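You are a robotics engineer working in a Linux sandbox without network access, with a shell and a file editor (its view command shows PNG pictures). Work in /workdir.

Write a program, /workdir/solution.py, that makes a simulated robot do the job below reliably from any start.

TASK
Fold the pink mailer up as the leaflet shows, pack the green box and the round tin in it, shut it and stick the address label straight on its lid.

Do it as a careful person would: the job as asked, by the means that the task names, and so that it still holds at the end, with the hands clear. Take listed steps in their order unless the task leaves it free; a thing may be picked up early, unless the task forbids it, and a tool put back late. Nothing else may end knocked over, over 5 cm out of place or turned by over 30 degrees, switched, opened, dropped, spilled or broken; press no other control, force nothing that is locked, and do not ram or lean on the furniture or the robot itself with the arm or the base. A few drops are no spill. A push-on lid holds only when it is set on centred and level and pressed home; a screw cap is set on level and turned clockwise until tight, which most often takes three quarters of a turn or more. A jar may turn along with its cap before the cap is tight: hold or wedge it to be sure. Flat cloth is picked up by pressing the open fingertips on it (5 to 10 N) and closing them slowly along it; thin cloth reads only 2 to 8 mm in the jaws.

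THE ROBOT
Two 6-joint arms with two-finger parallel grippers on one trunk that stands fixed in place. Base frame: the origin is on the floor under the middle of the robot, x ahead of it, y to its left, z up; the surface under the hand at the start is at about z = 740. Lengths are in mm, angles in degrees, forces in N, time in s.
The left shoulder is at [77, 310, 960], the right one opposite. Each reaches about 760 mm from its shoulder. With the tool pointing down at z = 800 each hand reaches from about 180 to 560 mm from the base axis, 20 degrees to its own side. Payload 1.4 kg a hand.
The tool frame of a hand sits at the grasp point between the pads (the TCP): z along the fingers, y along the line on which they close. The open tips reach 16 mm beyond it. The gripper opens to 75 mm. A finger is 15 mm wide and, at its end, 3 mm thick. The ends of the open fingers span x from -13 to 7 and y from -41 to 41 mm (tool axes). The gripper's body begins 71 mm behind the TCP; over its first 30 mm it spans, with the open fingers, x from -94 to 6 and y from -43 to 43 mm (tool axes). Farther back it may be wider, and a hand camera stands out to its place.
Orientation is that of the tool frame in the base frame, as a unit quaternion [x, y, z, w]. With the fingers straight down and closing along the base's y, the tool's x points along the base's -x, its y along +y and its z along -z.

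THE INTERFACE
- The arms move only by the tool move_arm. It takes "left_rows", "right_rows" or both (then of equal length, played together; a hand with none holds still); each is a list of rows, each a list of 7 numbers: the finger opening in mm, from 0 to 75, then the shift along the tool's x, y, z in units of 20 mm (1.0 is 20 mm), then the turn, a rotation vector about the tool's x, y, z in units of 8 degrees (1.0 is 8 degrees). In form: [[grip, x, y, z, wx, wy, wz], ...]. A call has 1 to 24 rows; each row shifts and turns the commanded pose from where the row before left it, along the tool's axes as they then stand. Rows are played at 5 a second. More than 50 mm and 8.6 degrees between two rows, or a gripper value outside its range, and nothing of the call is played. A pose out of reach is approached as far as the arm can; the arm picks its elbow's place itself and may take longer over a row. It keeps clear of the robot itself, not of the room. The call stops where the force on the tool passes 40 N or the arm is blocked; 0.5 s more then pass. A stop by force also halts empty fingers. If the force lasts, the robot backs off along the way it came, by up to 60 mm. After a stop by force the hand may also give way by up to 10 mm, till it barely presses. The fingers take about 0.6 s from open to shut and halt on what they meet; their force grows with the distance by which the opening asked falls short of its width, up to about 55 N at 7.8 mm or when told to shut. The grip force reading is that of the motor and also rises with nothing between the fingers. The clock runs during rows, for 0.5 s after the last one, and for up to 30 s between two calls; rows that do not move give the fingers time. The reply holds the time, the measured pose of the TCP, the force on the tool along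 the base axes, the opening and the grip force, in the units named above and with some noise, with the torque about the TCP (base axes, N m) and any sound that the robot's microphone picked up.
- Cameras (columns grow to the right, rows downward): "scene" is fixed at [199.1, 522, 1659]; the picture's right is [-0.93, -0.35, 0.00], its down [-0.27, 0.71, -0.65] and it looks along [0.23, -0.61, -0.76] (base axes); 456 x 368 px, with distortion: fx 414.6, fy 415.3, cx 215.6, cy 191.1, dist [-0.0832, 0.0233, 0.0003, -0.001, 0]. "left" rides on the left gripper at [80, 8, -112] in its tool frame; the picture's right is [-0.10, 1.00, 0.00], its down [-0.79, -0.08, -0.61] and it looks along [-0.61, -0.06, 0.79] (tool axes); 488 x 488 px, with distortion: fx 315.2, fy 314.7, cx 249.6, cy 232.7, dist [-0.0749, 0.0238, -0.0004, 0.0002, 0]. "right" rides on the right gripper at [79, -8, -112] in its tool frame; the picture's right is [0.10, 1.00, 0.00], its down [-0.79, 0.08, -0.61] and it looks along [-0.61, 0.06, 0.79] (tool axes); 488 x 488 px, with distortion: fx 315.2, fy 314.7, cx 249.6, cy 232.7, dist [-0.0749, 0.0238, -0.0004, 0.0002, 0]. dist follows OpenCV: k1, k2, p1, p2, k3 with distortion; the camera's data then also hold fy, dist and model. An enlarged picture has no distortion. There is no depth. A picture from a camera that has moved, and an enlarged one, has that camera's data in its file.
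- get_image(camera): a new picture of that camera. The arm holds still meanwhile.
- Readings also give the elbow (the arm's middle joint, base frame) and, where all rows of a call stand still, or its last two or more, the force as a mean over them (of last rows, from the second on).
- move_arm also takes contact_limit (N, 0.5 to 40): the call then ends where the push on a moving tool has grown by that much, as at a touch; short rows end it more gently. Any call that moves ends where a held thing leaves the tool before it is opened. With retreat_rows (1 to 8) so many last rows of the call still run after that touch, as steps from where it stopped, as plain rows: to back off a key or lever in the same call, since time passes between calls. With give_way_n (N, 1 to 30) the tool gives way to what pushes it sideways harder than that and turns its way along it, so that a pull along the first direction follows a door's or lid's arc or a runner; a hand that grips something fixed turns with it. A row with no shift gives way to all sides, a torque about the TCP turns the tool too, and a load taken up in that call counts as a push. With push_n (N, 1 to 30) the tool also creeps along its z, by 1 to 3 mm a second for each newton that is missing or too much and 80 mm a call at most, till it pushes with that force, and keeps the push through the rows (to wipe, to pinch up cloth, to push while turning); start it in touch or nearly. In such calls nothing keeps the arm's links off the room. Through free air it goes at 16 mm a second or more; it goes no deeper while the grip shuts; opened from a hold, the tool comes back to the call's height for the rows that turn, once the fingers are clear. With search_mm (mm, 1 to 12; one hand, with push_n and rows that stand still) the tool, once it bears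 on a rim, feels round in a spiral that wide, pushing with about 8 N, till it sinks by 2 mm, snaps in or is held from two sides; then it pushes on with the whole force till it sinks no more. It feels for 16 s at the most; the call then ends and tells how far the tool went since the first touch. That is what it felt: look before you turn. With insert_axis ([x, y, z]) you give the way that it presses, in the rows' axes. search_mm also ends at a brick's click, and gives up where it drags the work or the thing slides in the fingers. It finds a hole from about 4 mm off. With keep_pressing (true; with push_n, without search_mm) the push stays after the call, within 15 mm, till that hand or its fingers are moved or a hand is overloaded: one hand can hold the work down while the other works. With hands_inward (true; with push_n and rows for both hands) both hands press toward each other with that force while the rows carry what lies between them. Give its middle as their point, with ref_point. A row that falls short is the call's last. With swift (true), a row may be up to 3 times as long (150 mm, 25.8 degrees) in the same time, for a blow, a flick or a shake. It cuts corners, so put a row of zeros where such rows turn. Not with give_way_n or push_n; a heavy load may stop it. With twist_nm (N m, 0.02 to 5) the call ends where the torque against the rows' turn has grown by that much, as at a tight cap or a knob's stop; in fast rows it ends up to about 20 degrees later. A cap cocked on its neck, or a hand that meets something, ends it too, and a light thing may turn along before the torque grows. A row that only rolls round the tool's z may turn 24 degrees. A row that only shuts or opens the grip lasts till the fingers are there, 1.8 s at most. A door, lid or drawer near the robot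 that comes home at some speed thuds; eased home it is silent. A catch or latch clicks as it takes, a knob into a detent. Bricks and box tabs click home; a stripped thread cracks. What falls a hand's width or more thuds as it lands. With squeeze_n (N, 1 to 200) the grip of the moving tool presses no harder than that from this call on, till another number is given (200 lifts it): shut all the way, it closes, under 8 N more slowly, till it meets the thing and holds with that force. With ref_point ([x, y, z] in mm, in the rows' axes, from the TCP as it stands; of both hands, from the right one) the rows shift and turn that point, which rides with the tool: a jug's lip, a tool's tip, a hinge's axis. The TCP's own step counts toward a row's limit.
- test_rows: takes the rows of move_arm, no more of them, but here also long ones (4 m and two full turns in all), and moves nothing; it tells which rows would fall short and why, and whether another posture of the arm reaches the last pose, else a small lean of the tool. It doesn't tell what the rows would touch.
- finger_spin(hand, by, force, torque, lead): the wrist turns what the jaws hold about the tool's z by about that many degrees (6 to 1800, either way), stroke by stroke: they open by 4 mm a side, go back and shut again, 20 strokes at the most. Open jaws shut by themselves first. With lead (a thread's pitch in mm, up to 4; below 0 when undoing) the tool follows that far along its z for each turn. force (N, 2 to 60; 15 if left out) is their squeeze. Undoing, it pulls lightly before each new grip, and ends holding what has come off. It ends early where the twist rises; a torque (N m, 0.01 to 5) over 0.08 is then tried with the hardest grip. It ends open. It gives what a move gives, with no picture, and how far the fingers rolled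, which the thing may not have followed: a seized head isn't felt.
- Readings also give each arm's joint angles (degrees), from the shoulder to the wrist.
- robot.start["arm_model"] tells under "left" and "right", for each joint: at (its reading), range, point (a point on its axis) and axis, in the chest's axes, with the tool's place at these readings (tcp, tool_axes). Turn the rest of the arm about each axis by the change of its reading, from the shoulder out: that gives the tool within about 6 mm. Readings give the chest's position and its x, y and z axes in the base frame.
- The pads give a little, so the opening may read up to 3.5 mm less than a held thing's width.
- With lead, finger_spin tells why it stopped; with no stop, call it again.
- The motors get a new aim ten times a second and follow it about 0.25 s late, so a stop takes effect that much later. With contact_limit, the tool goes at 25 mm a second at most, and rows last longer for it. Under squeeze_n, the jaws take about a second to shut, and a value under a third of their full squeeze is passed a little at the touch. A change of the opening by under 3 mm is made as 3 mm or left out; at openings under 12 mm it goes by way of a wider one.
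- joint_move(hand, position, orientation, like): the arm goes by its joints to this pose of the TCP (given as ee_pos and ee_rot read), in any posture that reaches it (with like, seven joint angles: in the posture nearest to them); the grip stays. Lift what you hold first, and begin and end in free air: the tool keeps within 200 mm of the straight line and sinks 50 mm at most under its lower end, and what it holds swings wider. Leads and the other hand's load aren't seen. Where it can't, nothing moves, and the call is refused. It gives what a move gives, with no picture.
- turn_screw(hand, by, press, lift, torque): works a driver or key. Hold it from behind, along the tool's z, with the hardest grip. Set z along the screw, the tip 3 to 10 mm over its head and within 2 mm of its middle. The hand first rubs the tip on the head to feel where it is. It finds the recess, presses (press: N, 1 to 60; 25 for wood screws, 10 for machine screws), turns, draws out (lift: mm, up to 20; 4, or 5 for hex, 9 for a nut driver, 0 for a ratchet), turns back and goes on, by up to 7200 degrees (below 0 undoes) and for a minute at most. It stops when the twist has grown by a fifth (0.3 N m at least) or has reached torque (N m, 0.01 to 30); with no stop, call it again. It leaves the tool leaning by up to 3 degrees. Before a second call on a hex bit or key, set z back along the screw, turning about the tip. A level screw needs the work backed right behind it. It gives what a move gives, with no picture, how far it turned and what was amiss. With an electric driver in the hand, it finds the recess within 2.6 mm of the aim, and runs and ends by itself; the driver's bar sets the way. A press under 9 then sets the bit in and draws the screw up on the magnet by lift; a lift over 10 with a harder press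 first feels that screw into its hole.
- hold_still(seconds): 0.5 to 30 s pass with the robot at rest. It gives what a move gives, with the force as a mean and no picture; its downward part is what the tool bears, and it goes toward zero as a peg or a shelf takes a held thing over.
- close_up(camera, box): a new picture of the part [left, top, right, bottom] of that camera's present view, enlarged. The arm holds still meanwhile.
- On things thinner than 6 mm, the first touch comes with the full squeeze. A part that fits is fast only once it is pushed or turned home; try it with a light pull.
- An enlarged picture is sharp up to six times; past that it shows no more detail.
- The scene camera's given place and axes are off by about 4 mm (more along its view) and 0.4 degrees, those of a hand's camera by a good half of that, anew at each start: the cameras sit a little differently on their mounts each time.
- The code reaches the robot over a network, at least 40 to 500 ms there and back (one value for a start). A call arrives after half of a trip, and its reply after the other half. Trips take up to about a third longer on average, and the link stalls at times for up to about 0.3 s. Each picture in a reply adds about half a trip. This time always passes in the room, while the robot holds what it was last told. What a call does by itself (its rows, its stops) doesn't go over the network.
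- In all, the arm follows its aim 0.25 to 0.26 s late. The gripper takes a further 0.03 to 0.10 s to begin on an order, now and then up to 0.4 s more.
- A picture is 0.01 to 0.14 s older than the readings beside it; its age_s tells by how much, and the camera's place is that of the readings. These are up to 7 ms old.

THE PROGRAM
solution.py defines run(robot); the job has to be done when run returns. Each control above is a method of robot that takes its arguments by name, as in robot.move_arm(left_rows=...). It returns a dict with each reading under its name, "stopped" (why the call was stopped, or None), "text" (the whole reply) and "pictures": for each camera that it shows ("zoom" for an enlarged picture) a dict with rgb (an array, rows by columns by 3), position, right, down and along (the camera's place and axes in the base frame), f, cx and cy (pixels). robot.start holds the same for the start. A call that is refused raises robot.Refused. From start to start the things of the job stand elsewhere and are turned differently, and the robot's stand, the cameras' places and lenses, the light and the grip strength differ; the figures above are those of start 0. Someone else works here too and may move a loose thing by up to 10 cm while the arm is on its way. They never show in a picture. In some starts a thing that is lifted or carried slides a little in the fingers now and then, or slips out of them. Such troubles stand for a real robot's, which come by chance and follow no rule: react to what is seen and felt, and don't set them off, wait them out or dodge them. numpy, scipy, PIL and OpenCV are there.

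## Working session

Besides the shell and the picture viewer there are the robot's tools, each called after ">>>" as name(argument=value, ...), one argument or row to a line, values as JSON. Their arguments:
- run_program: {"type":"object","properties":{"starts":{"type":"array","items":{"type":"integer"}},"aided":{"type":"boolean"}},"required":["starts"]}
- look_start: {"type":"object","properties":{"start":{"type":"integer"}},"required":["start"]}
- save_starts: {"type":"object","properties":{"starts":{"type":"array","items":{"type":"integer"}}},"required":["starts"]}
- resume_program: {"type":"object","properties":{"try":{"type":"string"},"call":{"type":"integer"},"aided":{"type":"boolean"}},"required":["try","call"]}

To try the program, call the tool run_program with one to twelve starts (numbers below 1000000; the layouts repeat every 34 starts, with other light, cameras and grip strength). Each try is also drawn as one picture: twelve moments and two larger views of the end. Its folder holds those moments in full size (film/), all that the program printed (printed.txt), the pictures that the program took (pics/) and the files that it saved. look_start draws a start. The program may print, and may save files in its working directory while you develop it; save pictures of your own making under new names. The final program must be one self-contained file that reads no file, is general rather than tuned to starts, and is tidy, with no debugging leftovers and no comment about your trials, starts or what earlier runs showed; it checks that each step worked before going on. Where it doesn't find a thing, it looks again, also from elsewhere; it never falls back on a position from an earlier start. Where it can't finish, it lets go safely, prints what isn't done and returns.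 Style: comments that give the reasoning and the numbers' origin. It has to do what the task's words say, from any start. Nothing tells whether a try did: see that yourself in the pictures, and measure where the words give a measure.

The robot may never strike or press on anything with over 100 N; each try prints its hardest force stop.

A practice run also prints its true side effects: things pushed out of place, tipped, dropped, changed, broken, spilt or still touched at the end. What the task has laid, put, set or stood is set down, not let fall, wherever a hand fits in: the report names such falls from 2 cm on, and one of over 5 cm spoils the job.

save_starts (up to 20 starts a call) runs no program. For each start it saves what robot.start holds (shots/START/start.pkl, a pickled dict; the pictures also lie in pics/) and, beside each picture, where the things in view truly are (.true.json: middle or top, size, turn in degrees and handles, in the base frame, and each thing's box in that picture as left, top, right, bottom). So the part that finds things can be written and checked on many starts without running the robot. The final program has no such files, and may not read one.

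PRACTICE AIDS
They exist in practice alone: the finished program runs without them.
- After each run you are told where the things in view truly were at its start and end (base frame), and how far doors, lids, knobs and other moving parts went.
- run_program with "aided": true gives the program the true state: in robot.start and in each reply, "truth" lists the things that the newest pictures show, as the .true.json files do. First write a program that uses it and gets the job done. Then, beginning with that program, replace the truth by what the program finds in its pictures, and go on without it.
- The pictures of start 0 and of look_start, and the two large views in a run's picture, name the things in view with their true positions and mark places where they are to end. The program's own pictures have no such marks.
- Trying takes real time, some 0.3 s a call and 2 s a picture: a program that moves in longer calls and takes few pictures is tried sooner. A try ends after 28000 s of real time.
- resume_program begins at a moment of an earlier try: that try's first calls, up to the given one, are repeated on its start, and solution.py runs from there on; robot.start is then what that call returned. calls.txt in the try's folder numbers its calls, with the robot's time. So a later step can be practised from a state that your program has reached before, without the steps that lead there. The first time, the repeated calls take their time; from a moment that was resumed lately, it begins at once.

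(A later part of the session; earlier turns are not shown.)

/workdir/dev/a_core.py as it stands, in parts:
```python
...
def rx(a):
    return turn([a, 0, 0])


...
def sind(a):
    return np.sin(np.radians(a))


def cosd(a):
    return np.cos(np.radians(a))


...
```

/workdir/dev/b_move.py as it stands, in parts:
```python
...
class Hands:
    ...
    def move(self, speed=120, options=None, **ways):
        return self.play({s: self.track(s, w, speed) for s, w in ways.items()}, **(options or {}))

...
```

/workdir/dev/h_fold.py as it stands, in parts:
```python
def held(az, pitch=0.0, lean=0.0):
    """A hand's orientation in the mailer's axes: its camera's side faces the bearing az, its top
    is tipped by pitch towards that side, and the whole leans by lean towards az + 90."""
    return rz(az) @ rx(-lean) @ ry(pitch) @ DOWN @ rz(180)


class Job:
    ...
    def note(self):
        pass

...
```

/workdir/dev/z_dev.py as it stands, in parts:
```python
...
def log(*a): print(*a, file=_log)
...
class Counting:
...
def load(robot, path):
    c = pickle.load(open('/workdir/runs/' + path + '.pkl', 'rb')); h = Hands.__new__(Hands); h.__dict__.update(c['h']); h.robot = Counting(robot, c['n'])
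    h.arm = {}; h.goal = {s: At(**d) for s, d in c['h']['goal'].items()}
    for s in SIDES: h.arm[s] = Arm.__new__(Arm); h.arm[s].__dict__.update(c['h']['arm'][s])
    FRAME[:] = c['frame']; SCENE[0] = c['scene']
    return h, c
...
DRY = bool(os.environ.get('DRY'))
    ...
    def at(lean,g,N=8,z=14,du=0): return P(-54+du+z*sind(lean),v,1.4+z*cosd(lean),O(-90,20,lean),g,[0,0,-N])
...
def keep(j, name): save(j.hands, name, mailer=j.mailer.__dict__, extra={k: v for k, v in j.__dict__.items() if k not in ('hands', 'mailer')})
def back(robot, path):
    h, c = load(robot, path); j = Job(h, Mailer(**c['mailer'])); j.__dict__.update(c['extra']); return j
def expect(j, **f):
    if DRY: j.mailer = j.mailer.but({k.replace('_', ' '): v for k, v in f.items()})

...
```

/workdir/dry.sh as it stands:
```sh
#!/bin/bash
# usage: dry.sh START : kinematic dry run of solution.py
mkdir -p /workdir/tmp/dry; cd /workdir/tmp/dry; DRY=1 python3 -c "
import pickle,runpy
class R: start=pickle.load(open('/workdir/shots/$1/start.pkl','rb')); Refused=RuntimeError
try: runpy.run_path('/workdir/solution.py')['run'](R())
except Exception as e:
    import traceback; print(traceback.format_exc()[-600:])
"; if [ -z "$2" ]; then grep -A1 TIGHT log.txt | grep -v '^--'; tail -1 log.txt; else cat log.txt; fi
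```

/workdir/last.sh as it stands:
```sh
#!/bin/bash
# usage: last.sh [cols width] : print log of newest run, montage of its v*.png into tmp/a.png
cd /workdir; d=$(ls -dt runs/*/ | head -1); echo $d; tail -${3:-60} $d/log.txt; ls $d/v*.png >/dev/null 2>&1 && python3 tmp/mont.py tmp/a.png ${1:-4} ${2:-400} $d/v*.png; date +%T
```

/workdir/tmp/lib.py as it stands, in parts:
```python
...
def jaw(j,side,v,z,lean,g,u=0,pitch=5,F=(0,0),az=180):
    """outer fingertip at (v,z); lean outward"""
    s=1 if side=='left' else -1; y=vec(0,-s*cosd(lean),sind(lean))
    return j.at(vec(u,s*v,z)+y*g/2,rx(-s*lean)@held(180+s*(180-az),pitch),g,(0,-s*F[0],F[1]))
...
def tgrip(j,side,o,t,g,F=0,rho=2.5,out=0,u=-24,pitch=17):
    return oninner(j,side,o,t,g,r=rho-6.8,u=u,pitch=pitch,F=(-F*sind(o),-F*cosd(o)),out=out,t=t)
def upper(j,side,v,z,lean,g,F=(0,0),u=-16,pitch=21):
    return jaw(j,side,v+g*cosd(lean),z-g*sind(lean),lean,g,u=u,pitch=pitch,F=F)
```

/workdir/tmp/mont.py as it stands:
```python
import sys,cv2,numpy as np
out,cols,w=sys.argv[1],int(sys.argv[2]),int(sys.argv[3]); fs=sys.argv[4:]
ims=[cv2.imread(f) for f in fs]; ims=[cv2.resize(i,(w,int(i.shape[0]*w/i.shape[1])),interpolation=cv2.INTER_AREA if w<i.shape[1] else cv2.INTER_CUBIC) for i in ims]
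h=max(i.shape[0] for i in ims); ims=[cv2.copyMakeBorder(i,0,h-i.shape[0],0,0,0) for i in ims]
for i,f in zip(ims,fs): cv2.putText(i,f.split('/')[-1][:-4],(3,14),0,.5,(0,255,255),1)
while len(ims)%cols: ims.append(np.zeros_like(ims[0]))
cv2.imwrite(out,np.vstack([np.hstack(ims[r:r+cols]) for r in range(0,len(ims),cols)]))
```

```bash
cd /workdir; ./last.sh 5 320 200 | grep -v 'NEAR L'
```

```text
runs/056_start5/
#153 289.7 R at [ -21.4 -128.1   46.5] d [2.6 2.2 1.6] r [-0.2 -0.6  0.5] F [-2.5 -1.2  3. ] w 30.0 g 0.0 
#154   >> M[345.0, -23.0, 741.0] -1.0 tilt 0 Lw=2 Rt=1 Ri=1 Ro=46 Rfe=92 lid=3 Rbe=83 tuck=1 Lbe=4 B=87
#155 292.1 R at [ -21.4 -128.4   45.5] d [2.6 1.9 0.5] r [-0.1 -0.5  0.2] F [1.5 0.2 0.9] w 2.5 g 30.1 
#156   >> M[345.0, -23.0, 741.0] -1.0 tilt 0 Lw=2 Rt=-2 Ri=-1 Ro=48 Rfe=92 lid=3 Rbe=84 tuck=1 Lbe=4 B=87
    NEAR R right inner:-2 
#157 294.3 R at [ -23.3 -143.2   21.6] d [ 0.7 -0.4 -2.1] r [-0.3 -0.  -0.3] F [ 1.3 -0.5  1.1] w 2.5 g 30.6 
#158   >> M[345.0, -23.0, 741.0] -2.0 tilt 0 Lw=2 Rt=66 Ri=5 Ro=19 Rfe=92 lid=3 Rbe=80 tuck=1 Lbe=4 B=87
    NEAR R right inner:-2 
    TIGHT body 14 arms 44 real 65
    ! the right forearm leant on something, up to 4 N
#159 295.6 R at [ -23.  -144.7    3.6] d [ 1.   0.7 -0.1] r [ 0.8 -0.1 -0.2] F [-1.  -7.5  9.1] w 2.5 g 30.5 
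#160   >> M[345.0, -23.0, 741.0] -2.0 tilt 0 Lw=2 Rt=100 Ri=8 Ro=1 Rfe=92 Rbe=80 lid=3 tuck=-2 Lbe=4 B=87
    NEAR R right inner:-3 
#162 302.3 R at [ -24.3 -158.1  102.4] d [-0.3  0.6 -3.1] r [-0.3 -0.4  0.3] F [ 1.3  1.7 -2.8] w 30.3 g 0.1 
#163   >> M[344.0, -23.0, 741.0] -2.0 tilt 0 Lw=2 Ri=1 lid=4 tuck=-1 Rt=56 Lbe=4 Rfe=92 Ro=16 B=87 Rbe=80
SAVED s4 call 163
#164 306.8 R at [-19.2 -86.8  58.1] d [ -3.2 -12.3   5.6] r [-2.6  0.   0.2] F [ -9.  -11.3  18.6] w 40.3 g 0.3 
#165   >> M[345.0, -22.0, 741.0] -2.0 tilt 0 Lw=2 Ri=4 Rfe=112 Rt=112 Ro=45 Rbe=112 lid=3 tuck=-1 Lbe=4 F=86
    TIGHT body 13 arms 66 real 78
#166 308.4 R at [-18.5 -90.7  24.3] d [ -2.5 -13.3  -5.2] r [-3.8  0.9 -0. ] F [ 1.  -0.9  1.6] w 27.4 g 0.5 
#167   >> M[345.0, -21.0, 741.0] -2.0 tilt 0 Lw=2 Rfe=120 Ri=8 Ro=11 Rt=149 Rbe=111 lid=3 tuck=-1 F=79 Lbe=4
    TIGHT body 14 arms 45 real 60
#168 309.6 R at [-18.2 -88.1  20.3] d [-2.2 -7.1 -1.7] r [-1.4  0.1  0.4] F [-0.5 -2.9  2.9] w 17.7 g 1.1 
#169   >> M[345.0, -21.0, 741.0] -2.0 tilt 0 Rfe=127 Lw=2 Ri=8 Ro=4 Rbe=103 Rt=154 lid=3 F=79 tuck=-1 Lbe=4
#170 311.5 R at [-17.7 -88.5  18.9] d [-1.7 -3.5 -1.1] r [-1.4  0.2  0.5] F [-1.  -0.1  2.1] w 13.0 g 10.8 
#171   >> M[345.0, -21.0, 741.0] -2.0 tilt 0 Rfe=125 Lw=2 Ri=7 Rbe=100 Rt=156 lid=3 F=78 tuck=-1 Lbe=4
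#172 312.7 R at [-16.9 -87.3  19.2] d [-0.9 -2.3 -0.8] r [-1.  -0.   0.5] F [-2.9 -2.6 -0.5] w 39.9 g 0.5 
#173   >> M[345.0, -21.0, 741.0] -2.0 tilt 0 Lw=2 Rfe=140 Ri=6 Rbe=95 Rt=153 lid=3 F=78 tuck=-1 Lbe=4
16:26:15
```

```bash
cd /workdir; cat tmp/lib.py - <<'E' | ./mk.sh
def run(robot):
    j=back(robot,'054_start5/s3'); h=j.hands; s='right'
    G=lambda *a,**k: tgrip(j,s,*a,**k); U=lambda *a,**k: upper(j,s,*a,**k)
    S=lambda v,z,lean,g,F=(0,0),u=-16,pitch=21: jaw(j,'right',v,z,lean,g,u=u,pitch=pitch,F=F)
    h.move(right=[G(46,0,40,out=80),G(46,0,30)],speed=80)
    h.move(right=[G(46,0,0)]*4,options=dict(squeeze_n=30))
    h.move(right=[G(40,35,0,3),G(30,72,0,4)],speed=60); j.note(right_outer=30,right_top=70)
    h.move(right=[G(38,35,0),G(38,35,30),G(38,35,30,out=75)],options=dict(squeeze_n=200)); expect(j,right_outer=38,right_top=35); j.look(); keep(j,'s4')
    P=dict(u=-22,pitch=16)
    h.move(right=[S(205,75,30,46,**P),S(195,32,38,46,**P),S(150,35,38,46,(1,0),**P),S(127,39,38,46,(2,0),**P),S(108,47,38,46,(2.5,0)),S(90,50,38,46,(2.5,-1))],speed=70); j.note(right_outer=90,right_top=60)
    h.move(right=[S(90,45,20,42,(2,-2.5))],speed=40); j.note(right_top=90)
    h.move(right=[S(90,38,12,38,(1,-3)),S(90,28,5,28,(0,-3))],speed=40); j.note(right_inner=60)
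    h.move(right=[S(90,22,0,18,(0,-3))],speed=40); j.note(right_inner=78)
    h.move(right=[j.at((-16,-85,20),grip=0,push=(0,0,-3))]*5,options=dict(squeeze_n=15)); j.note(right_inner=90)
    h.move(right=[j.at((-16,-85,20),grip=40)],options=dict(squeeze_n=200)); j.note()
E
./dry.sh 5 all | grep -v 'NEAR L'
```

```text
#153 r [ -24.  -130.3   44.9] q [  7.  17. 152. -19.  56.  23.]
#154 r [ -24.  -130.3   44.9] q [  7.  17. 152. -19.  56.  23.]
#155 r [ -24.  -138.    32.8] q [ 39.  22. 127.  26. 115.  34.]
    NEAR R right inner:-2 
#156 r [ -24.  -156.7  111.2] q [ 18.  -4. 137.  23.  84.  21.]
SAVED s4 call 156
#157 r [-16.  -71.9  64.2] q [ 25.  11. 149. -20.  71.  38.]
#158 r [-16.  -70.3  52.2] q [ 35.  12. 139.  -2.  90.  37.]
#159 r [-16.  -76.1  29.2] q [ 41.  20. 131.   9. 104.  38.]
#160 r [-16. -81.  22.] q [ 42.  23. 129.  12. 108.  39.]
#161 r [-16. -85.  20.] q [ 42.  23. 129.  11. 108.  38.]
    NEAR R right front ear:1 right outer:-3 right top:-3 right inner:-3 
#162 r [-16. -85.  20.] q [ 42.  22. 129.  11. 108.  38.]
```

>>> resume_program(
  try="runs/054_start5",
  call=152,
  aided=true,
)

```text
start 5: the program ran to its end; ended at 309 s after 18 calls; force stops 0; side effects: mo mailer lid is still touched; mo mailer left dust is still touched; mo mailer right front ear is still touched; picture: runs/057_start5/film.png
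truly, at the start (base frame, mm): pink mailer middle [338.0, -79.0, 741.0], turned -88.0 degrees; green box middle [502.0, 187.0, 749.0], turned -137.0 degrees; pink mailer inside top [342.0, -79.0, 743.0], turned -88.0 degrees; round tin middle [325.0, 218.0, 748.0], turned -100.0 degrees; address label middle [443.0, -295.0, 815.0], turned -103.0 degrees; pink mailer left front ear middle [252.0, 26.0, 741.0], turned to -0.0 degrees (shut 90.0, open 0.0); pink mailer left wall top middle [332.0, 70.0, 741.0], turned to 0.0 degrees (shut 90.0, open 0.0); pink mailer left inner wall middle [331.0, 102.0, 741.0], turned to 0.0 degrees (shut 90.0, open 0.0); pink mailer left outer wall middle [333.0, 38.0, 741.0], turned to -0.0 degrees (shut 90.0, open 0.0); pink mailer right front ear middle [260.0, -191.0, 741.0], turned to -0.0 degrees (shut 90.0, open 0.0); pink mailer right outer wall middle [342.0, -197.0, 741.0], turned to -0.0 degrees (shut 90.0, open 0.0); pink mailer front wall middle [255.0, -82.0, 741.0], turned to 0.0 degrees (shut 90.0, open 0.0); pink mailer right wall top middle [343.0, -229.0, 741.0], turned to 0.0 degrees (shut 90.0, open 0.0); pink mailer left back ear middle [415.0, 32.0, 741.0], turned to 0.0 degrees (shut 90.0, open 0.0); pink mailer right inner wall middle [344.0, -261.0, 741.0], turned to 0.0 degrees (shut 90.0, open 0.0); pink mailer right back ear middle [423.0, -185.0, 741.0], turned to 0.0 degrees (shut 90.0, open 0.0)
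truly, at the end (base frame, mm): pink mailer middle [351.0, -14.0, 741.0], turned -92.0 degrees; green box middle [502.0, 187.0, 749.0], turned -137.0 degrees; pink mailer inside top [355.0, -14.0, 743.0], turned -92.0 degrees; address label middle [443.0, -295.0, 815.0], turned -103.0 degrees; pink mailer left lid wing middle [408.0, 82.0, 852.0], turned to 4.7 degrees (shut 90.0, open 0.0); pink mailer right inner wall middle [346.0, -122.0, 757.0], turned to 8.9 degrees (shut 90.0, open 0.0); pink mailer right front ear middle [306.0, -82.0, 772.0], turned to 129.5 degrees (shut 90.0, open 0.0); pink mailer right outer wall middle [346.0, -130.0, 749.0], turned to 15.2 degrees (shut 90.0, open 0.0); pink mailer right wall top middle [345.0, -154.0, 757.0], turned to 157.5 degrees (shut 90.0, open 0.0); pink mailer right back ear middle [384.0, -85.0, 770.0], turned to 129.2 degrees (shut 90.0, open 0.0); pink mailer lid middle [406.0, -16.0, 852.0], turned to 3.5 degrees (shut 90.0, open 0.0); pink mailer tuck flap middle [404.0, -16.0, 930.0], turned to -0.7 degrees (shut 90.0, open 0.0); pink mailer front wall middle [290.0, -11.0, 769.0], turned to 77.3 degrees (shut 90.0, open 0.0); pink mailer left back ear middle [409.0, 93.0, 769.0], turned to 4.5 degrees (shut 90.0, open 0.0); pink mailer right lid wing middle [402.0, -114.0, 852.0], turned to 0.0 degrees (shut 90.0, open 0.0); pink mailer back wall middle [406.0, -16.0, 771.0], turned to 87.8 degrees (shut 90.0, open 0.0)
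truly, parts that move: pink mailer left front ear turns from 90 (shut) to 0 (open) degrees: -0 at the start, -0 to -0 on the way, -0 at the end; pink mailer left wall top turns from 90 (shut) to 0 (open) degrees: 0 at the start, 0 to 0 on the way, 0 at the end; pink mailer left inner wall turns from 90 (shut) to 0 (open) degrees: 0 at the start, 0 to 0 on the way, 0 at the end; pink mailer left outer wall turns from 90 (shut) to 0 (open) degrees: -0 at the start, -0 to 0.4 on the way, 0.4 at the end; pink mailer right front ear turns from 90 (shut) to 0 (open) degrees: -0 at the start, -0 to 133.2 on the way, 129.5 at the end; pink mailer right outer wall turns from 90 (shut) to 0 (open) degrees: -0 at the start, -0 to 48.3 on the way, 15.2 at the end; pink mailer front wall turns from 90 (shut) to 0 (open) degrees: 0 at the start, 0 to 87.1 on the way, 77.3 at the end; pink mailer right wall top turns from 90 (shut) to 0 (open) degrees: 0 at the start, -1.3 to 157.8 on the way, 157.5 at the end
```

```bash
cd /workdir; ./last.sh 5 320 200 | grep -v 'NEAR L'
```

```text
runs/057_start5/
#153 289.7 R at [ -20.8 -128.8   46.1] d [3.2 1.5 1.2] r [-0.1 -0.6  0.4] F [-0.4 -0.8  1.2] w 30.0 g 0.0 
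#154 291.9 R at [ -21.7 -128.6   45.5] d [2.3 1.7 0.6] r [ 0.  -0.4  0.1] F [-0.3 -0.2  1.6] w 2.5 g 30.1 
#155 294.4 R at [ -24.3 -139.8   30.4] d [-0.3 -1.8 -2.4] r [-0.2  0.1 -0.2] F [-1.5 -3.   1.9] w 2.5 g 30.6 
#156   >> M[345.0, -23.0, 741.0] -2.0 tilt 0 Lw=2 Rt=69 Ri=6 Ro=28 Rfe=92 Rbe=80 lid=3 tuck=-1 Lbe=4 B=87
    NEAR R right inner:-2 
#157 297.4 R at [ -24.1 -154.2  109.6] d [-0.1  2.5 -1.6] r [-0.2 -0.3  0.1] F [ 0.6  0.9 -1.7] w 30.3 g 0.1 
#158   >> M[345.0, -23.0, 741.0] -2.0 tilt 0 Lw=2 Ri=1 lid=3 Rt=34 tuck=-1 Lbe=4 Ro=36 Rfe=92 B=87 Rbe=81
SAVED s4 call 158
#159 301.4 R at [-14.1 -89.9  56.9] d [  1.9 -18.   -7.3] r [-3.6  0.3 -2. ] F [ -0.9 -12.2   6.5] w 46.5 g 2.2 
#160   >> M[351.0, -13.0, 742.0] -3.0 tilt 0 Lw=5 Ri=-5 Rfe=92 Rt=123 Ro=35 Rbe=91 lid=4 tuck=-1 Lbe=4 F=86
#161 302.8 R at [-14.3 -79.4  56.5] d [ 1.7 -9.1  4.3] r [-1.3 -0.3 -0.5] F [-6.2 -8.7 10.9] w 40.7 g 0.0 
#162   >> M[351.0, -13.0, 742.0] -3.0 tilt 0 Lw=5 Ri=4 Rt=115 Rfe=133 Ro=43 lid=3 Rbe=139 tuck=-1 Lbe=4 F=87
#163 304.4 R at [-16.4 -86.   27.2] d [-0.4 -9.9 -2. ] r [-2.3 -0.2 -0.1] F [-1.9 -5.3  2.4] w 27.9 g 0.1 
#164   >> M[351.0, -13.0, 741.0] -3.0 tilt 0 Lw=5 Rfe=121 Ri=8 Ro=20 Rt=148 Rbe=136 lid=3 tuck=-1 Lbe=4 F=77
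#165 305.6 R at [-16.1 -85.4  20.3] d [-0.1 -4.4 -1.7] r [-1.  -0.   0.3] F [-0.6 -0.7  5.6] w 18.1 g 0.0 
#166   >> M[351.0, -13.0, 741.0] -3.0 tilt 0 Rfe=118 Lw=5 Ri=8 Ro=13 Rt=156 Rbe=125 lid=4 tuck=-1 F=77 Lbe=4
#167 307.4 R at [-15.3 -84.5  18.4] d [ 0.7  0.5 -1.6] r [-0.2 -0.3  0.3] F [0.4 0.9 1.5] 
#168   >> M[351.0, -13.0, 741.0] -2.0 tilt 0 Rfe=107 Lw=5 Ri=8 Ro=6 Rt=158 Rbe=113 lid=4 tuck=-1 F=77 Lbe=4
#169 309.1 R at [-13.1 -87.9  19.6] d [ 2.9 -2.9 -0.4] r [-1.1 -0.7  0.3] F [0.4 0.  1.9] w 40.0 g 0.1 
#170   >> M[351.0, -14.0, 741.0] -2.0 tilt 0 Lw=5 Ri=9 Rfe=130 Ro=15 Rt=158 Rbe=129 lid=4 tuck=-1 Lbe=4 F=77
16:29:22
```

```bash
cd /workdir; cat >> tmp/lib.py <<'E'
def corner(j,side,o,s,lean,g,F=0,gap=0,u=-22,pitch=16):
    v,z=88.3+58*cosd(o)+(1.4+gap)*sind(o),1.4+58*sind(o)-(1.4+gap)*cosd(o); a=max(o,90-lean)
    return jaw(j,side,v-s*cosd(a),z-s*sind(a),lean,g,u=u,pitch=pitch,F=(F*sind(o),F*cosd(o)))
E
cat tmp/lib.py - <<'E' | ./mk.sh
def run(robot):
    j=back(robot,'054_start5/s3'); h=j.hands; s='right'
    G=lambda *a,**k: tgrip(j,s,*a,**k); C=lambda *a,**k: corner(j,s,*a,**k)
    S=lambda v,z,lean,g,F=(0,0),u=-16,pitch=21: jaw(j,'right',v,z,lean,g,u=u,pitch=pitch,F=F)
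    h.move(right=[G(46,0,40,out=80),G(46,0,30)],speed=80)
    h.move(right=[G(46,0,0)]*4,options=dict(squeeze_n=30))
    h.move(right=[G(38,30,0,3),G(28,70,0,4),G(50,40,0,-1),G(70,20,0,-2,u=-24,pitch=19),G(90,0,0,-3,pitch=19)],speed=60); j.note(right_outer=90,right_top=0)
    h.move(right=[G(70,15,0),G(50,28,0),G(50,28,30),G(50,28,30,out=75)],options=dict(squeeze_n=200)); expect(j,right_outer=46,right_top=30); j.look(); keep(j,'s4')
    P=dict(u=-22,pitch=16)
    h.move(right=[S(205,80,35,50,**P),S(195,32,45,50,**P),S(150,28,46,50,**P),C(44,15,46,50,1),C(60,12,46,50,2),C(75,11,44,50,2.5,pitch=19),C(90,10,38,48,3,u=-16,pitch=21)],speed=70); j.note(right_outer=90,right_top=60); keep(j,'s5')
    h.move(right=[S(90,45,20,42,(2,-2.5))],speed=40); j.note(right_top=90)
    h.move(right=[S(90,38,12,38,(1,-3)),S(90,28,5,28,(0,-3))],speed=40); j.note(right_inner=60)
    h.move(right=[S(90,22,0,18,(0,-3))],speed=40); j.note(right_inner=78)
    h.move(right=[j.at((-16,-85,20),grip=0,push=(0,0,-3))]*5,options=dict(squeeze_n=15)); j.note(right_inner=90)
    h.move(right=[j.at((-16,-85,20),grip=40)],options=dict(squeeze_n=200)); j.note()
E
./dry.sh 5 all | grep -v 'NEAR L'
```

```text
#153 r [ -24.  -130.3   44.9] q [  7.  17. 152. -19.  56.  23.]
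#154 r [ -24.  -130.3   44.9] q [  7.  17. 152. -19.  56.  23.]
#155 r [-24.  -88.3  61.9] q [ 42.  14. 126.  19. 104.  39.]
    NEAR R right inner:-3 
#156 r [ -24.  -141.7  121.6] q [ 25.  -3. 132.  28.  91.  25.]
SAVED s4 call 156
#157 r [-16.  -70.8  64.2] q [ 25.  10. 149. -21.  70.  38.]
SAVED s5 call 157
#158 r [-16.  -70.3  52.2] q [ 35.  12. 139.  -2.  90.  37.]
#159 r [-16.  -76.1  29.2] q [ 41.  20. 131.   9. 104.  38.]
#160 r [-16. -81.  22.] q [ 42.  23. 129.  12. 108.  39.]
#161 r [-16. -85.  20.] q [ 42.  23. 129.  11. 108.  38.]
    NEAR R right front ear:1 right outer:-3 right top:-3 right inner:-3 
#162 r [-16. -85.  20.] q [ 42.  22. 129.  11. 108.  38.]
```

>>> resume_program(
  try="runs/054_start5",
  call=152,
  aided=true,
)

```text
start 5: the program ran to its end; ended at 312 s after 18 calls; force stops 0; side effects: mo mailer lid is still touched; mo mailer left dust is still touched; mo mailer right inner is still touched; picture: runs/058_start5/film.png
truly, at the start (base frame, mm): pink mailer middle [338.0, -79.0, 741.0], turned -88.0 degrees; green box middle [502.0, 187.0, 749.0], turned -137.0 degrees; pink mailer inside top [342.0, -79.0, 743.0], turned -88.0 degrees; round tin middle [325.0, 218.0, 748.0], turned -100.0 degrees; address label middle [443.0, -295.0, 815.0], turned -103.0 degrees; pink mailer left front ear middle [252.0, 26.0, 741.0], turned to -0.0 degrees (shut 90.0, open 0.0); pink mailer left wall top middle [332.0, 70.0, 741.0], turned to 0.0 degrees (shut 90.0, open 0.0); pink mailer left inner wall middle [331.0, 102.0, 741.0], turned to 0.0 degrees (shut 90.0, open 0.0); pink mailer left outer wall middle [333.0, 38.0, 741.0], turned to -0.0 degrees (shut 90.0, open 0.0); pink mailer right front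 ear middle [260.0, -191.0, 741.0], turned to -0.0 degrees (shut 90.0, open 0.0); pink mailer right outer wall middle [342.0, -197.0, 741.0], turned to -0.0 degrees (shut 90.0, open 0.0); pink mailer front wall middle [255.0, -82.0, 741.0], turned to 0.0 degrees (shut 90.0, open 0.0); pink mailer right wall top middle [343.0, -229.0, 741.0], turned to 0.0 degrees (shut 90.0, open 0.0); pink mailer left back ear middle [415.0, 32.0, 741.0], turned to 0.0 degrees (shut 90.0, open 0.0); pink mailer right inner wall middle [344.0, -261.0, 741.0], turned to 0.0 degrees (shut 90.0, open 0.0); pink mailer right back ear middle [423.0, -185.0, 741.0], turned to 0.0 degrees (shut 90.0, open 0.0)
truly, at the end (base frame, mm): pink mailer middle [344.0, -22.0, 741.0], turned -92.0 degrees; green box middle [502.0, 187.0, 749.0], turned -137.0 degrees; pink mailer inside top [348.0, -22.0, 743.0], turned -92.0 degrees; address label middle [443.0, -295.0, 815.0], turned -103.0 degrees; pink mailer right front ear middle [309.0, -106.0, 771.0], turned to 89.3 degrees (shut 90.0, open 0.0); pink mailer right inner wall middle [342.0, -88.0, 776.0], turned to 50.5 degrees (shut 90.0, open 0.0); pink mailer right outer wall middle [341.0, -111.0, 771.0], turned to 88.5 degrees (shut 90.0, open 0.0); pink mailer right wall top middle [341.0, -108.0, 799.0], turned to 94.9 degrees (shut 90.0, open 0.0); pink mailer left lid wing middle [404.0, 75.0, 852.0], turned to 2.3 degrees (shut 90.0, open 0.0); pink mailer right back ear middle [373.0, -108.0, 770.0], turned to 89.3 degrees (shut 90.0, open 0.0); pink mailer lid middle [401.0, -24.0, 852.0], turned to 3.5 degrees (shut 90.0, open 0.0); pink mailer front wall middle [288.0, -20.0, 770.0], turned to 86.3 degrees (shut 90.0, open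 0.0); pink mailer tuck flap middle [400.0, -24.0, 930.0], turned to 1.0 degrees (shut 90.0, open 0.0); pink mailer right lid wing middle [398.0, -122.0, 852.0], turned to 0.0 degrees (shut 90.0, open 0.0); pink mailer left back ear middle [402.0, 85.0, 769.0], turned to 4.5 degrees (shut 90.0, open 0.0); pink mailer back wall middle [400.0, -24.0, 771.0], turned to 86.8 degrees (shut 90.0, open 0.0)
truly, parts that move: pink mailer left front ear turns from 90 (shut) to 0 (open) degrees: -0 at the start, -0 to -0 on the way, -0 at the end; pink mailer left wall top turns from 90 (shut) to 0 (open) degrees: 0 at the start, 0 to 0 on the way, 0 at the end; pink mailer left inner wall turns from 90 (shut) to 0 (open) degrees: 0 at the start, 0 to 0 on the way, 0 at the end; pink mailer left outer wall turns from 90 (shut) to 0 (open) degrees: -0 at the start, -0 to 0.4 on the way, 0.4 at the end; pink mailer right front ear turns from 90 (shut) to 0 (open) degrees: -0 at the start, -0 to 92.5 on the way, 89.3 at the end; pink mailer right outer wall turns from 90 (shut) to 0 (open) degrees: -0 at the start, -0 to 90.5 on the way, 88.5 at the end; pink mailer front wall turns from 90 (shut) to 0 (open) degrees: 0 at the start, 0 to 86.4 on the way, 86.3 at the end; pink mailer right wall top turns from 90 (shut) to 0 (open) degrees: 0 at the start, -0.8 to 98.6 on the way, 94.9 at the end
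```

```bash
cd /workdir; ./last.sh 5 320 200 | grep -v 'NEAR L'
```

```text
runs/058_start5/
#153 289.7 R at [ -21.4 -128.1   46.5] d [2.6 2.2 1.6] r [-0.2 -0.6  0.5] F [-2.5 -1.2  3. ] w 30.0 g 0.0 
#154 291.9 R at [ -21.9 -128.5   45.1] d [2.1 1.8 0.2] r [-0.1 -0.7  0.3] F [1.2 0.2 0.6] w 2.5 g 30.3 
#155 295.5 R at [-23.1 -85.3  61.2] d [ 0.9  3.  -0.7] r [ 0.7 -0.4 -0.1] F [-0.7 -5.8 -3. ] w 2.5 g 30.4 
#156   >> M[344.0, -22.0, 742.0] -2.0 tilt 0 Lw=2 Rt=2 Ri=-2 Rfe=92 Ro=90 Rbe=90 lid=3 tuck=1 F=86 Lbe=4
    NEAR R right inner:-2 
#157 298.1 R at [ -24.1 -139.7  120.9] d [-0.1  2.  -0.8] r [-0.1 -0.1  0.2] F [ 0.3 -0.1 -1.3] w 30.3 g 0.0 
#158   >> M[344.0, -23.0, 741.0] -2.0 tilt 0 Lw=2 Ri=-1 lid=3 Rt=21 tuck=1 Lbe=4 Rfe=92 Ro=49 B=87 Rbe=84
SAVED s4 call 158
#159 303.3 R at [-16.8 -69.5  66. ] d [-0.8  1.3  1.8] r [ 0.6 -0.1  0.8] F [-1.3 -6.7  3.2] w 47.1 g 0.7 
#160   >> M[344.0, -22.0, 741.0] -2.0 tilt 0 Lw=2 Rt=53 Ri=9 Rfe=92 Ro=90 Rbe=91 lid=4 tuck=1 F=86 Lbe=4
SAVED s5 call 160
#161 305.2 R at [-16.4 -68.1  52.8] d [-0.4  2.2  0.6] r [ 0.4 -0.1  0.7] F [-1.3 -1.5  1. ] w 41.5 g 1.7 
#162   >> M[344.0, -22.0, 741.0] -2.0 tilt 0 Rt=83 Lw=2 Ri=10 Rfe=92 Ro=90 Rbe=90 lid=4 F=86 tuck=1 Lbe=4
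#163 306.8 R at [-14.5 -75.3  30.6] d [1.5 0.8 1.4] r [ 0.1 -0.2  0.6] F [-3.3 -3.8  5.3] w 25.7 g 1.1 
#164   >> M[344.0, -22.0, 741.0] -2.0 tilt 0 Rfe=92 Rt=98 Lw=2 Ri=51 Ro=90 Rbe=90 lid=4 F=86 tuck=1 Lbe=4
#165 308.4 R at [-15.7 -77.4  28.4] d [0.3 3.6 6.4] r [1.4 0.  0.1] F [-2.2 -3.5  7.7] w 19.9 g 15.9 
#166   >> M[344.0, -22.0, 741.0] -2.0 tilt 0 Rfe=91 Rt=98 Ri=61 Lw=2 Ro=90 Rbe=90 lid=4 F=86 tuck=1 Lbe=4
#167 310.3 R at [-15.2 -78.5  28.3] d [0.8 6.5 8.3] r [ 1.4 -0.1  0. ] F [-1.9 -0.4 10. ] w 19.9 g 16.2 
#168   >> M[344.0, -22.0, 741.0] -2.0 tilt 0 Rfe=90 Rt=98 Ri=61 Lw=2 Ro=90 Rbe=90 lid=4 F=86 tuck=1 Lbe=4
#169 312.0 R at [-12.9 -78.   27. ] d [3.1 7.  7. ] r [ 1.4 -0.6  0.3] F [-1.6 -0.5  3.2] w 40.0 g 0.3 
#170   >> M[344.0, -22.0, 741.0] -2.0 tilt 0 Rfe=89 Ri=50 Ro=88 Rt=95 Lw=2 Rbe=89 lid=4 F=86 tuck=1 Lbe=4
16:32:12
```

```bash
cd /workdir; cat tmp/lib.py - <<'E' | ./mk.sh
def run(robot):
    j=back(robot,'058_start5/s5'); h=j.hands; s='right'
    S=lambda v,z,lean,g,F=(0,0),u=-16,pitch=21: jaw(j,'right',v,z,lean,g,u=u,pitch=pitch,F=F)
    h.move(right=[S(90,45,20,44,(2,-2)),S(90,36,8,44,(1,-2)),S(90,26,0,37,(0,-1.5))],speed=40); j.note(right_top=90,right_inner=50)
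    h.move(right=[S(90,13,0,31)],speed=40); j.note(right_inner=60)
    h.move(right=[S(90,14,0,20),S(90,15,0,10),j.at((-16,-85,16),grip=0),j.at((-16,-85,16),grip=0)],options=dict(squeeze_n=50)); j.note(right_inner=90)
    h.move(right=[j.at((-16,-85,16),rx(8)@held(180,21),0)]*2); j.note()
    h.move(right=[j.at((-16,-85,16),rx(-6)@held(180,21),0,(0,0,-5))]*2); j.note()
    h.move(right=[j.at((-16,-85,16),held(180,21),0),j.at((-16,-85,16),grip=40)],options=dict(squeeze_n=200)); j.note()
E
./dry.sh 5 | grep -v 'NEAR L'
```

```text
    TIGHT body 13 arms 28 real 44
#165 r [-16. -85.  16.] q [ 45.  26. 125.  17. 112.  41.]
```

>>> resume_program(
  try="runs/058_start5",
  call=160,
  aided=true,
)

```text
start 5: the program ran to its end; ended at 314 s after 12 calls; force stops 0; side effects: mo mailer lid is still touched; mo mailer left dust is still touched; picture: runs/059_start5/film.png
truly, at the start (base frame, mm): pink mailer middle [338.0, -79.0, 741.0], turned -88.0 degrees; green box middle [502.0, 187.0, 749.0], turned -137.0 degrees; pink mailer inside top [342.0, -79.0, 743.0], turned -88.0 degrees; round tin middle [325.0, 218.0, 748.0], turned -100.0 degrees; address label middle [443.0, -295.0, 815.0], turned -103.0 degrees; pink mailer left front ear middle [252.0, 26.0, 741.0], turned to -0.0 degrees (shut 90.0, open 0.0); pink mailer left wall top middle [332.0, 70.0, 741.0], turned to 0.0 degrees (shut 90.0, open 0.0); pink mailer left inner wall middle [331.0, 102.0, 741.0], turned to 0.0 degrees (shut 90.0, open 0.0); pink mailer left outer wall middle [333.0, 38.0, 741.0], turned to -0.0 degrees (shut 90.0, open 0.0); pink mailer right front ear middle [260.0, -191.0, 741.0], turned to -0.0 degrees (shut 90.0, open 0.0); pink mailer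 right outer wall middle [342.0, -197.0, 741.0], turned to -0.0 degrees (shut 90.0, open 0.0); pink mailer front wall middle [255.0, -82.0, 741.0], turned to 0.0 degrees (shut 90.0, open 0.0); pink mailer right wall top middle [343.0, -229.0, 741.0], turned to 0.0 degrees (shut 90.0, open 0.0); pink mailer left back ear middle [415.0, 32.0, 741.0], turned to 0.0 degrees (shut 90.0, open 0.0); pink mailer right inner wall middle [344.0, -261.0, 741.0], turned to 0.0 degrees (shut 90.0, open 0.0); pink mailer right back ear middle [423.0, -185.0, 741.0], turned to 0.0 degrees (shut 90.0, open 0.0)
truly, at the end (base frame, mm): pink mailer middle [343.0, -22.0, 741.0], turned -92.0 degrees; green box middle [502.0, 187.0, 749.0], turned -137.0 degrees; pink mailer inside top [347.0, -22.0, 743.0], turned -92.0 degrees; address label middle [443.0, -295.0, 815.0], turned -103.0 degrees; pink mailer right front ear middle [308.0, -106.0, 771.0], turned to 89.5 degrees (shut 90.0, open 0.0); pink mailer right inner wall middle [340.0, -103.0, 773.0], turned to 108.7 degrees (shut 90.0, open 0.0); pink mailer right outer wall middle [340.0, -110.0, 771.0], turned to 89.8 degrees (shut 90.0, open 0.0); pink mailer left lid wing middle [403.0, 74.0, 852.0], turned to 2.2 degrees (shut 90.0, open 0.0); pink mailer right wall top middle [340.0, -107.0, 801.0], turned to 69.7 degrees (shut 90.0, open 0.0); pink mailer right back ear middle [372.0, -108.0, 770.0], turned to 89.5 degrees (shut 90.0, open 0.0); pink mailer lid middle [400.0, -24.0, 852.0], turned to 3.0 degrees (shut 90.0, open 0.0); pink mailer front wall middle [287.0, -20.0, 770.0], turned to 86.3 degrees (shut 90.0, open 0.0); pink mailer tuck flap middle [399.0, -24.0, 930.0], turned to 1.0 degrees (shut 90.0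, open 0.0); pink mailer left back ear middle [400.0, 85.0, 769.0], turned to 4.5 degrees (shut 90.0, open 0.0); pink mailer right lid wing middle [396.0, -122.0, 852.0], turned to 0.0 degrees (shut 90.0, open 0.0); pink mailer back wall middle [398.0, -24.0, 771.0], turned to 87.1 degrees (shut 90.0, open 0.0)
truly, parts that move: pink mailer left front ear turns from 90 (shut) to 0 (open) degrees: -0 at the start, -0 to -0 on the way, -0 at the end; pink mailer left wall top turns from 90 (shut) to 0 (open) degrees: 0 at the start, 0 to 0 on the way, 0 at the end; pink mailer left inner wall turns from 90 (shut) to 0 (open) degrees: 0 at the start, 0 to 0 on the way, 0 at the end; pink mailer left outer wall turns from 90 (shut) to 0 (open) degrees: -0 at the start, -0 to 0.4 on the way, 0.4 at the end; pink mailer right front ear turns from 90 (shut) to 0 (open) degrees: -0 at the start, -0 to 92.5 on the way, 89.5 at the end; pink mailer right outer wall turns from 90 (shut) to 0 (open) degrees: -0 at the start, -0 to 90.5 on the way, 89.8 at the end; pink mailer front wall turns from 90 (shut) to 0 (open) degrees: 0 at the start, 0 to 86.4 on the way, 86.3 at the end; pink mailer right wall top turns from 90 (shut) to 0 (open) degrees: 0 at the start, -0.8 to 98.7 on the way, 69.7 at the end
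```

```bash
cd /workdir; ./last.sh 5 320 200 | grep -v 'NEAR L'
```

```text
runs/059_start5/
#161 305.4 R at [-14.7 -69.5  29.8] d [1.3 2.  3.8] r [ 0.2 -0.5  0.6] F [-1.8 -2.7  3.8] w 36.8 g 0.3 
#162   >> M[344.0, -22.0, 741.0] -2.0 tilt 0 Rfe=92 Ri=38 Lw=2 Rt=98 Ro=90 Rbe=90 lid=4 F=86 tuck=1 Lbe=4
#163 307.1 R at [-10.9 -73.   18.1] d [5.1 1.5 5.1] r [-0.2 -1.4  0.3] F [1.2 1.3 3.5] w 28.9 g 1.4 
#164   >> M[344.0, -22.0, 741.0] -2.0 tilt 0 Rfe=91 Ri=56 Ro=90 Lw=2 Rt=99 Rbe=90 lid=4 F=86 tuck=1 Lbe=4 B=87
    NEAR R right outer:0 right top:0 
#165 308.7 R at [-12.7 -82.8  17.7] d [3.3 2.2 1.7] r [-0.  -0.9 -0. ] F [-1.6 -1.9  1.4] w 8.5 g 50.7 
#166   >> M[344.0, -21.0, 741.0] -2.0 tilt 0 Rfe=90 Ri=110 Ro=90 Lw=2 Rt=70 Rbe=90 lid=4 F=86 tuck=1 Lbe=4
    NEAR R right front ear:-1 right outer:-5 right top:-5 right inner:-4 
#167 310.1 R at [-13.3 -88.4  17.9] d [ 2.7 -3.4  1.9] r [-3.4 -1.4  1.6] F [2.  7.  4.2] w 9.6 g 51.5 
#168   >> M[341.0, -26.0, 742.0] -1.0 tilt 0 Rfe=90 Ri=113 Ro=90 Lw=1 Rt=66 Rbe=90 lid=3 F=86 tuck=1 Lbe=4
    NEAR R right front ear:-2 right outer:-2 right top:-6 right inner:-7 
    TIGHT body 13 arms 28 real 41
#169 311.5 R at [-14.6 -83.8  17.8] d [1.4 1.2 1.8] r [ 1.8  0.1 -1. ] F [-1.4 -8.9  7.5] w 9.4 g 51.1 
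#170   >> M[343.0, -22.0, 742.0] -2.0 tilt 1 Rfe=90 Ri=105 Ro=90 Lw=2 Rt=75 Rbe=90 lid=4 F=86 tuck=1 Lbe=4
    NEAR R right front ear:-3 right outer:-6 right top:-6 right inner:-1 
#171 313.5 R at [-12.8 -84.8  17.8] d [3.2 0.2 1.8] r [-0.5 -0.7 -0.5] F [0.6 2.2 0.1] w 40.0 g 0.0 
#172   >> M[343.0, -22.0, 741.0] -2.0 tilt 0 Rfe=90 Ri=109 Ro=90 Lw=2 Rt=70 Rbe=90 lid=3 F=86 tuck=1 Lbe=4
16:34:53
```

```bash
cd /workdir; ls runs/059_start5; tail -14 runs/059_start5/calls.txt | cut -c1-200; python3 - <<'E'
import pickle
c=pickle.load(open('runs/058_start5/s5.pkl','rb')); r=c['h']['reply']
print([k for k in r]); print(r['text'][:1500])
E
grep -il "click\|sound\|heard" runs/*/log.txt runs/*/printed.txt | head
```

```text
calls.txt
film
film.png
log.txt
pics
printed.txt
solution.py
v162.png
v164.png
v166.png
v168.png
v170.png
v172.png
159 303.3 s move_arm
160 303.4 s close_up
161 305.4 s move_arm
162 305.5 s close_up
163 307.1 s move_arm
164 307.2 s close_up
165 308.7 s move_arm
166 308.8 s close_up
167 310.1 s move_arm
168 310.2 s close_up
169 311.5 s move_arm
170 311.6 s close_up
171 313.5 s move_arm
172 313.6 s close_up
['stopped', 'text', 't', 'left_ee_pos', 'left_ee_rot', 'left_contact_force', 'left_wrist_torque', 'left_width', 'left_grip_force', 'left_joint angles', 'left_elbow', 'right_ee_pos', 'right_ee_rot', 'right_contact_force', 'right_wrist_torque', 'right_width', 'right_grip_force', 'right_joint angles', 'right_elbow', "right joints allow a turn about the tool's z of", 'chest position', 'chest axes', 'truth', 'pictures']
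t: 303.3
left_ee_pos: [397.4, 43.7, 879.3]
left_ee_rot: [0.65, 0.646, -0.269, 0.296]
left_contact_force: [2.4, 0.7, 5.5]
left_wrist_torque: [-0.4, 0.09, -0.13]
left_width: 2.3
left_grip_force: 50.9
left_joint angles: [26.4, 20.4, 0.0, 111.1, 20.8, 50.1, -53.7]
left_elbow: [159.9, 250.0, 1208.1]
right_ee_pos: [322.4, -93.4, 818.6]
right_ee_rot: [0.058, 0.927, 0.303, 0.216]
right_contact_force: [-1.5, -6.7, 3.2]
right_wrist_torque: [-0.04, 0.0, 0.06]
right_width: 47.1
right_grip_force: 0.7
right_joint angles: [25.0, 9.7, 0.0, 150.1, -20.4, 72.4, 38.7]
right_elbow: [118.1, -272.8, 1220.1]
right joints allow a turn about the tool's z of: [80.0, -160.0]
chest position: [-0.1, 0.1, 960.0]
chest axes: [[1.0, 0.0, 0.0002], [0.0, 1.0, 0.0001], [-0.0002, -0.0001, 1.0]]
```

View /workdir/runs/059_start5/film.png

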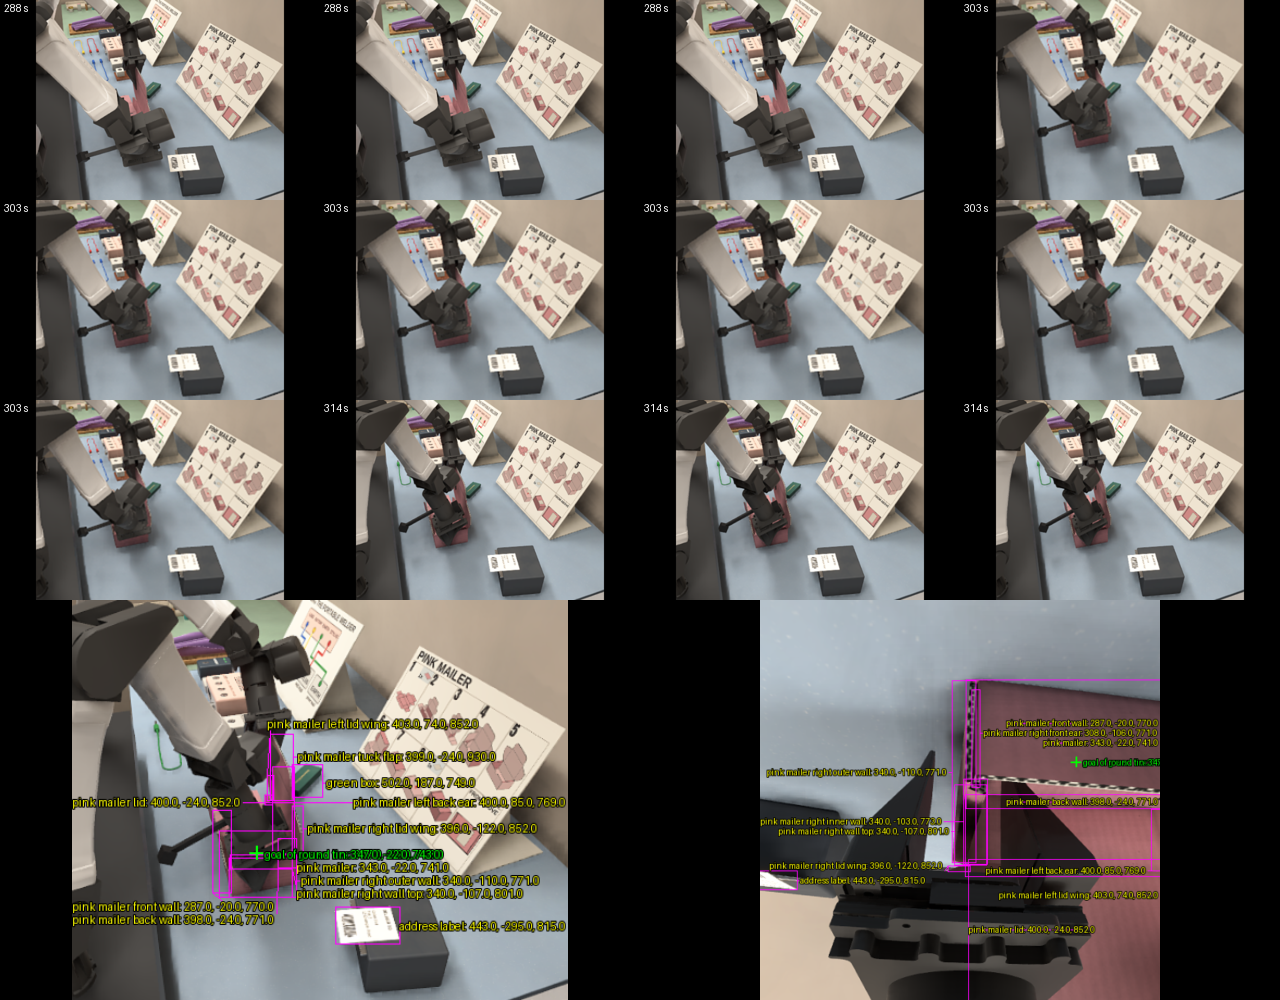

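```bash
cd /workdir; cat tmp/lib.py - <<'E' | ./mk.sh
def run(robot):
    j=back(robot,'058_start5/s5'); h=j.hands; s='right'
    S=lambda v,z,lean,g,F=(0,0),u=-16,pitch=21: jaw(j,'right',v,z,lean,g,u=u,pitch=pitch,F=F)
    h.move(right=[S(90,45,20,44,(2,-2)),S(90,36,8,44,(1,-2)),S(90,26,0,37,(0,-1.5)),S(90,13,0,31)],speed=50)
    h.move(right=[S(90,14,0,20),S(90,15,0,10),j.at((-16,-85,16),grip=0),j.at((-16,-85,16),grip=0)],options=dict(squeeze_n=50)); log(h.reply['text'][-300:] if not DRY else ''); j.note(right_outer=90,right_top=70,right_inner=110)
    h.move(right=[j.at((-16,-85,16),grip=30),j.at((-20,-85,90))],options=dict(squeeze_n=200)); j.look(); keep(j,'s6')
    R=held(-90,5)
    h.move(right=[j.at((-16,-88,85),R,30),j.at((-16,-88,68))])
    for f in (8,16,24,32):
        h.move(right=[j.at((-16,-88,61),push=(0,0,-f))]*2,speed=40); j.note()
    log(h.reply['text'][-300:] if not DRY else '')
    h.move(right=[j.at((-16,-88,64)),j.at((-16,-110,120))]); j.look(); keep(j,'s7')
E
./dry.sh 5 all | grep -v 'NEAR L'
```

```text
#161 r [-16.  -74.5  13. ] q [ 44.  24. 128.  11. 109.  41.]
#162 r [-16. -85.  16.] q [ 42.  22. 130.  10. 109.  40.]

    NEAR R right front ear:-2 right outer:-5 right top:-5 right inner:-4 
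#163 r [-20. -85.  90.] q [ 43.  10. 124.  28. 109.  40.]
SAVED s6 call 163
#164 r [-16. -88.  68.] q [ 42.  23. 112.  39.  91. -48.]
#165 r [-16. -88.  61.] q [ 42.  25. 114.  37.  90. -48.]
#166 r [-16. -88.  61.] q [ 42.  27. 115.  36.  89. -48.]
#167 r [-16. -88.  61.] q [ 42.  29. 116.  35.  88. -48.]
#168 r [-16. -88.  61.] q [ 43.  31. 118.  35.  87. -48.]

#169 r [ -16. -110.  120.] q [ 40.  15. 110.  49.  91. -51.]
SAVED s7 call 169
```

>>> resume_program(
  try="runs/058_start5",
  call=160,
  aided=true,
)

```text
start 5: the program ran to its end; ended at 324 s after 16 calls; force stops 0; side effects: mo mailer lid is still touched; mo mailer left dust is still touched; picture: runs/060_start5/film.png
truly, at the start (base frame, mm): pink mailer middle [338.0, -79.0, 741.0], turned -88.0 degrees; green box middle [502.0, 187.0, 749.0], turned -137.0 degrees; pink mailer inside top [342.0, -79.0, 743.0], turned -88.0 degrees; round tin middle [325.0, 218.0, 748.0], turned -100.0 degrees; address label middle [443.0, -295.0, 815.0], turned -103.0 degrees; pink mailer left front ear middle [252.0, 26.0, 741.0], turned to -0.0 degrees (shut 90.0, open 0.0); pink mailer left wall top middle [332.0, 70.0, 741.0], turned to 0.0 degrees (shut 90.0, open 0.0); pink mailer left inner wall middle [331.0, 102.0, 741.0], turned to 0.0 degrees (shut 90.0, open 0.0); pink mailer left outer wall middle [333.0, 38.0, 741.0], turned to -0.0 degrees (shut 90.0, open 0.0); pink mailer right front ear middle [260.0, -191.0, 741.0], turned to -0.0 degrees (shut 90.0, open 0.0); pink mailer right outer wall middle [342.0, -197.0, 741.0], turned to -0.0 degrees (shut 90.0, open 0.0); pink mailer front wall middle [255.0, -82.0, 741.0], turned to 0.0 degrees (shut 90.0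, open 0.0); pink mailer right wall top middle [343.0, -229.0, 741.0], turned to 0.0 degrees (shut 90.0, open 0.0); pink mailer left back ear middle [415.0, 32.0, 741.0], turned to 0.0 degrees (shut 90.0, open 0.0); pink mailer right inner wall middle [344.0, -261.0, 741.0], turned to 0.0 degrees (shut 90.0, open 0.0); pink mailer right back ear middle [423.0, -185.0, 741.0], turned to 0.0 degrees (shut 90.0, open 0.0)
truly, at the end (base frame, mm): pink mailer middle [345.0, -21.0, 741.0], turned -92.0 degrees; green box middle [502.0, 187.0, 749.0], turned -137.0 degrees; pink mailer inside top [349.0, -22.0, 743.0], turned -92.0 degrees; round tin middle [325.0, 218.0, 748.0], turned -100.0 degrees; address label middle [443.0, -295.0, 815.0], turned -103.0 degrees; pink mailer left lid wing middle [404.0, 75.0, 852.0], turned to 2.1 degrees (shut 90.0, open 0.0); pink mailer right wall top middle [342.0, -107.0, 801.0], turned to 69.8 degrees (shut 90.0, open 0.0); pink mailer lid middle [402.0, -23.0, 852.0], turned to 3.9 degrees (shut 90.0, open 0.0); pink mailer right lid wing middle [399.0, -121.0, 852.0], turned to 0.0 degrees (shut 90.0, open 0.0); pink mailer tuck flap middle [402.0, -23.0, 930.0], turned to -1.0 degrees (shut 90.0, open 0.0); pink mailer left back ear middle [402.0, 85.0, 769.0], turned to 4.5 degrees (shut 90.0, open 0.0); pink mailer right inner wall middle [342.0, -102.0, 773.0], turned to 108.2 degrees (shut 90.0, open 0.0); pink mailer right front ear middle [310.0, -106.0, 771.0], turned to 89.5 degrees (shut 90.0, open 0.0); pink mailer right outer wall middle [342.0, -110.0, 771.0], turned to 89.8 degrees (shut 90.0, open 0.0); pink mailer right back ear middle [374.0, -107.0, 770.0], turned to 89.5 degrees (shut 90.0, open 0.0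); pink mailer back wall middle [400.0, -23.0, 771.0], turned to 86.6 degrees (shut 90.0, open 0.0)
truly, parts that move: pink mailer left front ear turns from 90 (shut) to 0 (open) degrees: -0 at the start, -0 to -0 on the way, -0 at the end; pink mailer left wall top turns from 90 (shut) to 0 (open) degrees: 0 at the start, 0 to 0 on the way, 0 at the end; pink mailer left inner wall turns from 90 (shut) to 0 (open) degrees: 0 at the start, 0 to 0 on the way, 0 at the end; pink mailer left outer wall turns from 90 (shut) to 0 (open) degrees: -0 at the start, -0 to -0 on the way, -0 at the end; pink mailer right front ear turns from 90 (shut) to 0 (open) degrees: -0 at the start, -0 to 92.5 on the way, 89.5 at the end; pink mailer right outer wall turns from 90 (shut) to 0 (open) degrees: -0 at the start, -0 to 90.5 on the way, 89.8 at the end; pink mailer front wall turns from 90 (shut) to 0 (open) degrees: 0 at the start, 0 to 86.3 on the way, 86.2 at the end; pink mailer right wall top turns from 90 (shut) to 0 (open) degrees: 0 at the start, 0 to 96.2 on the way, 69.8 at the end
```

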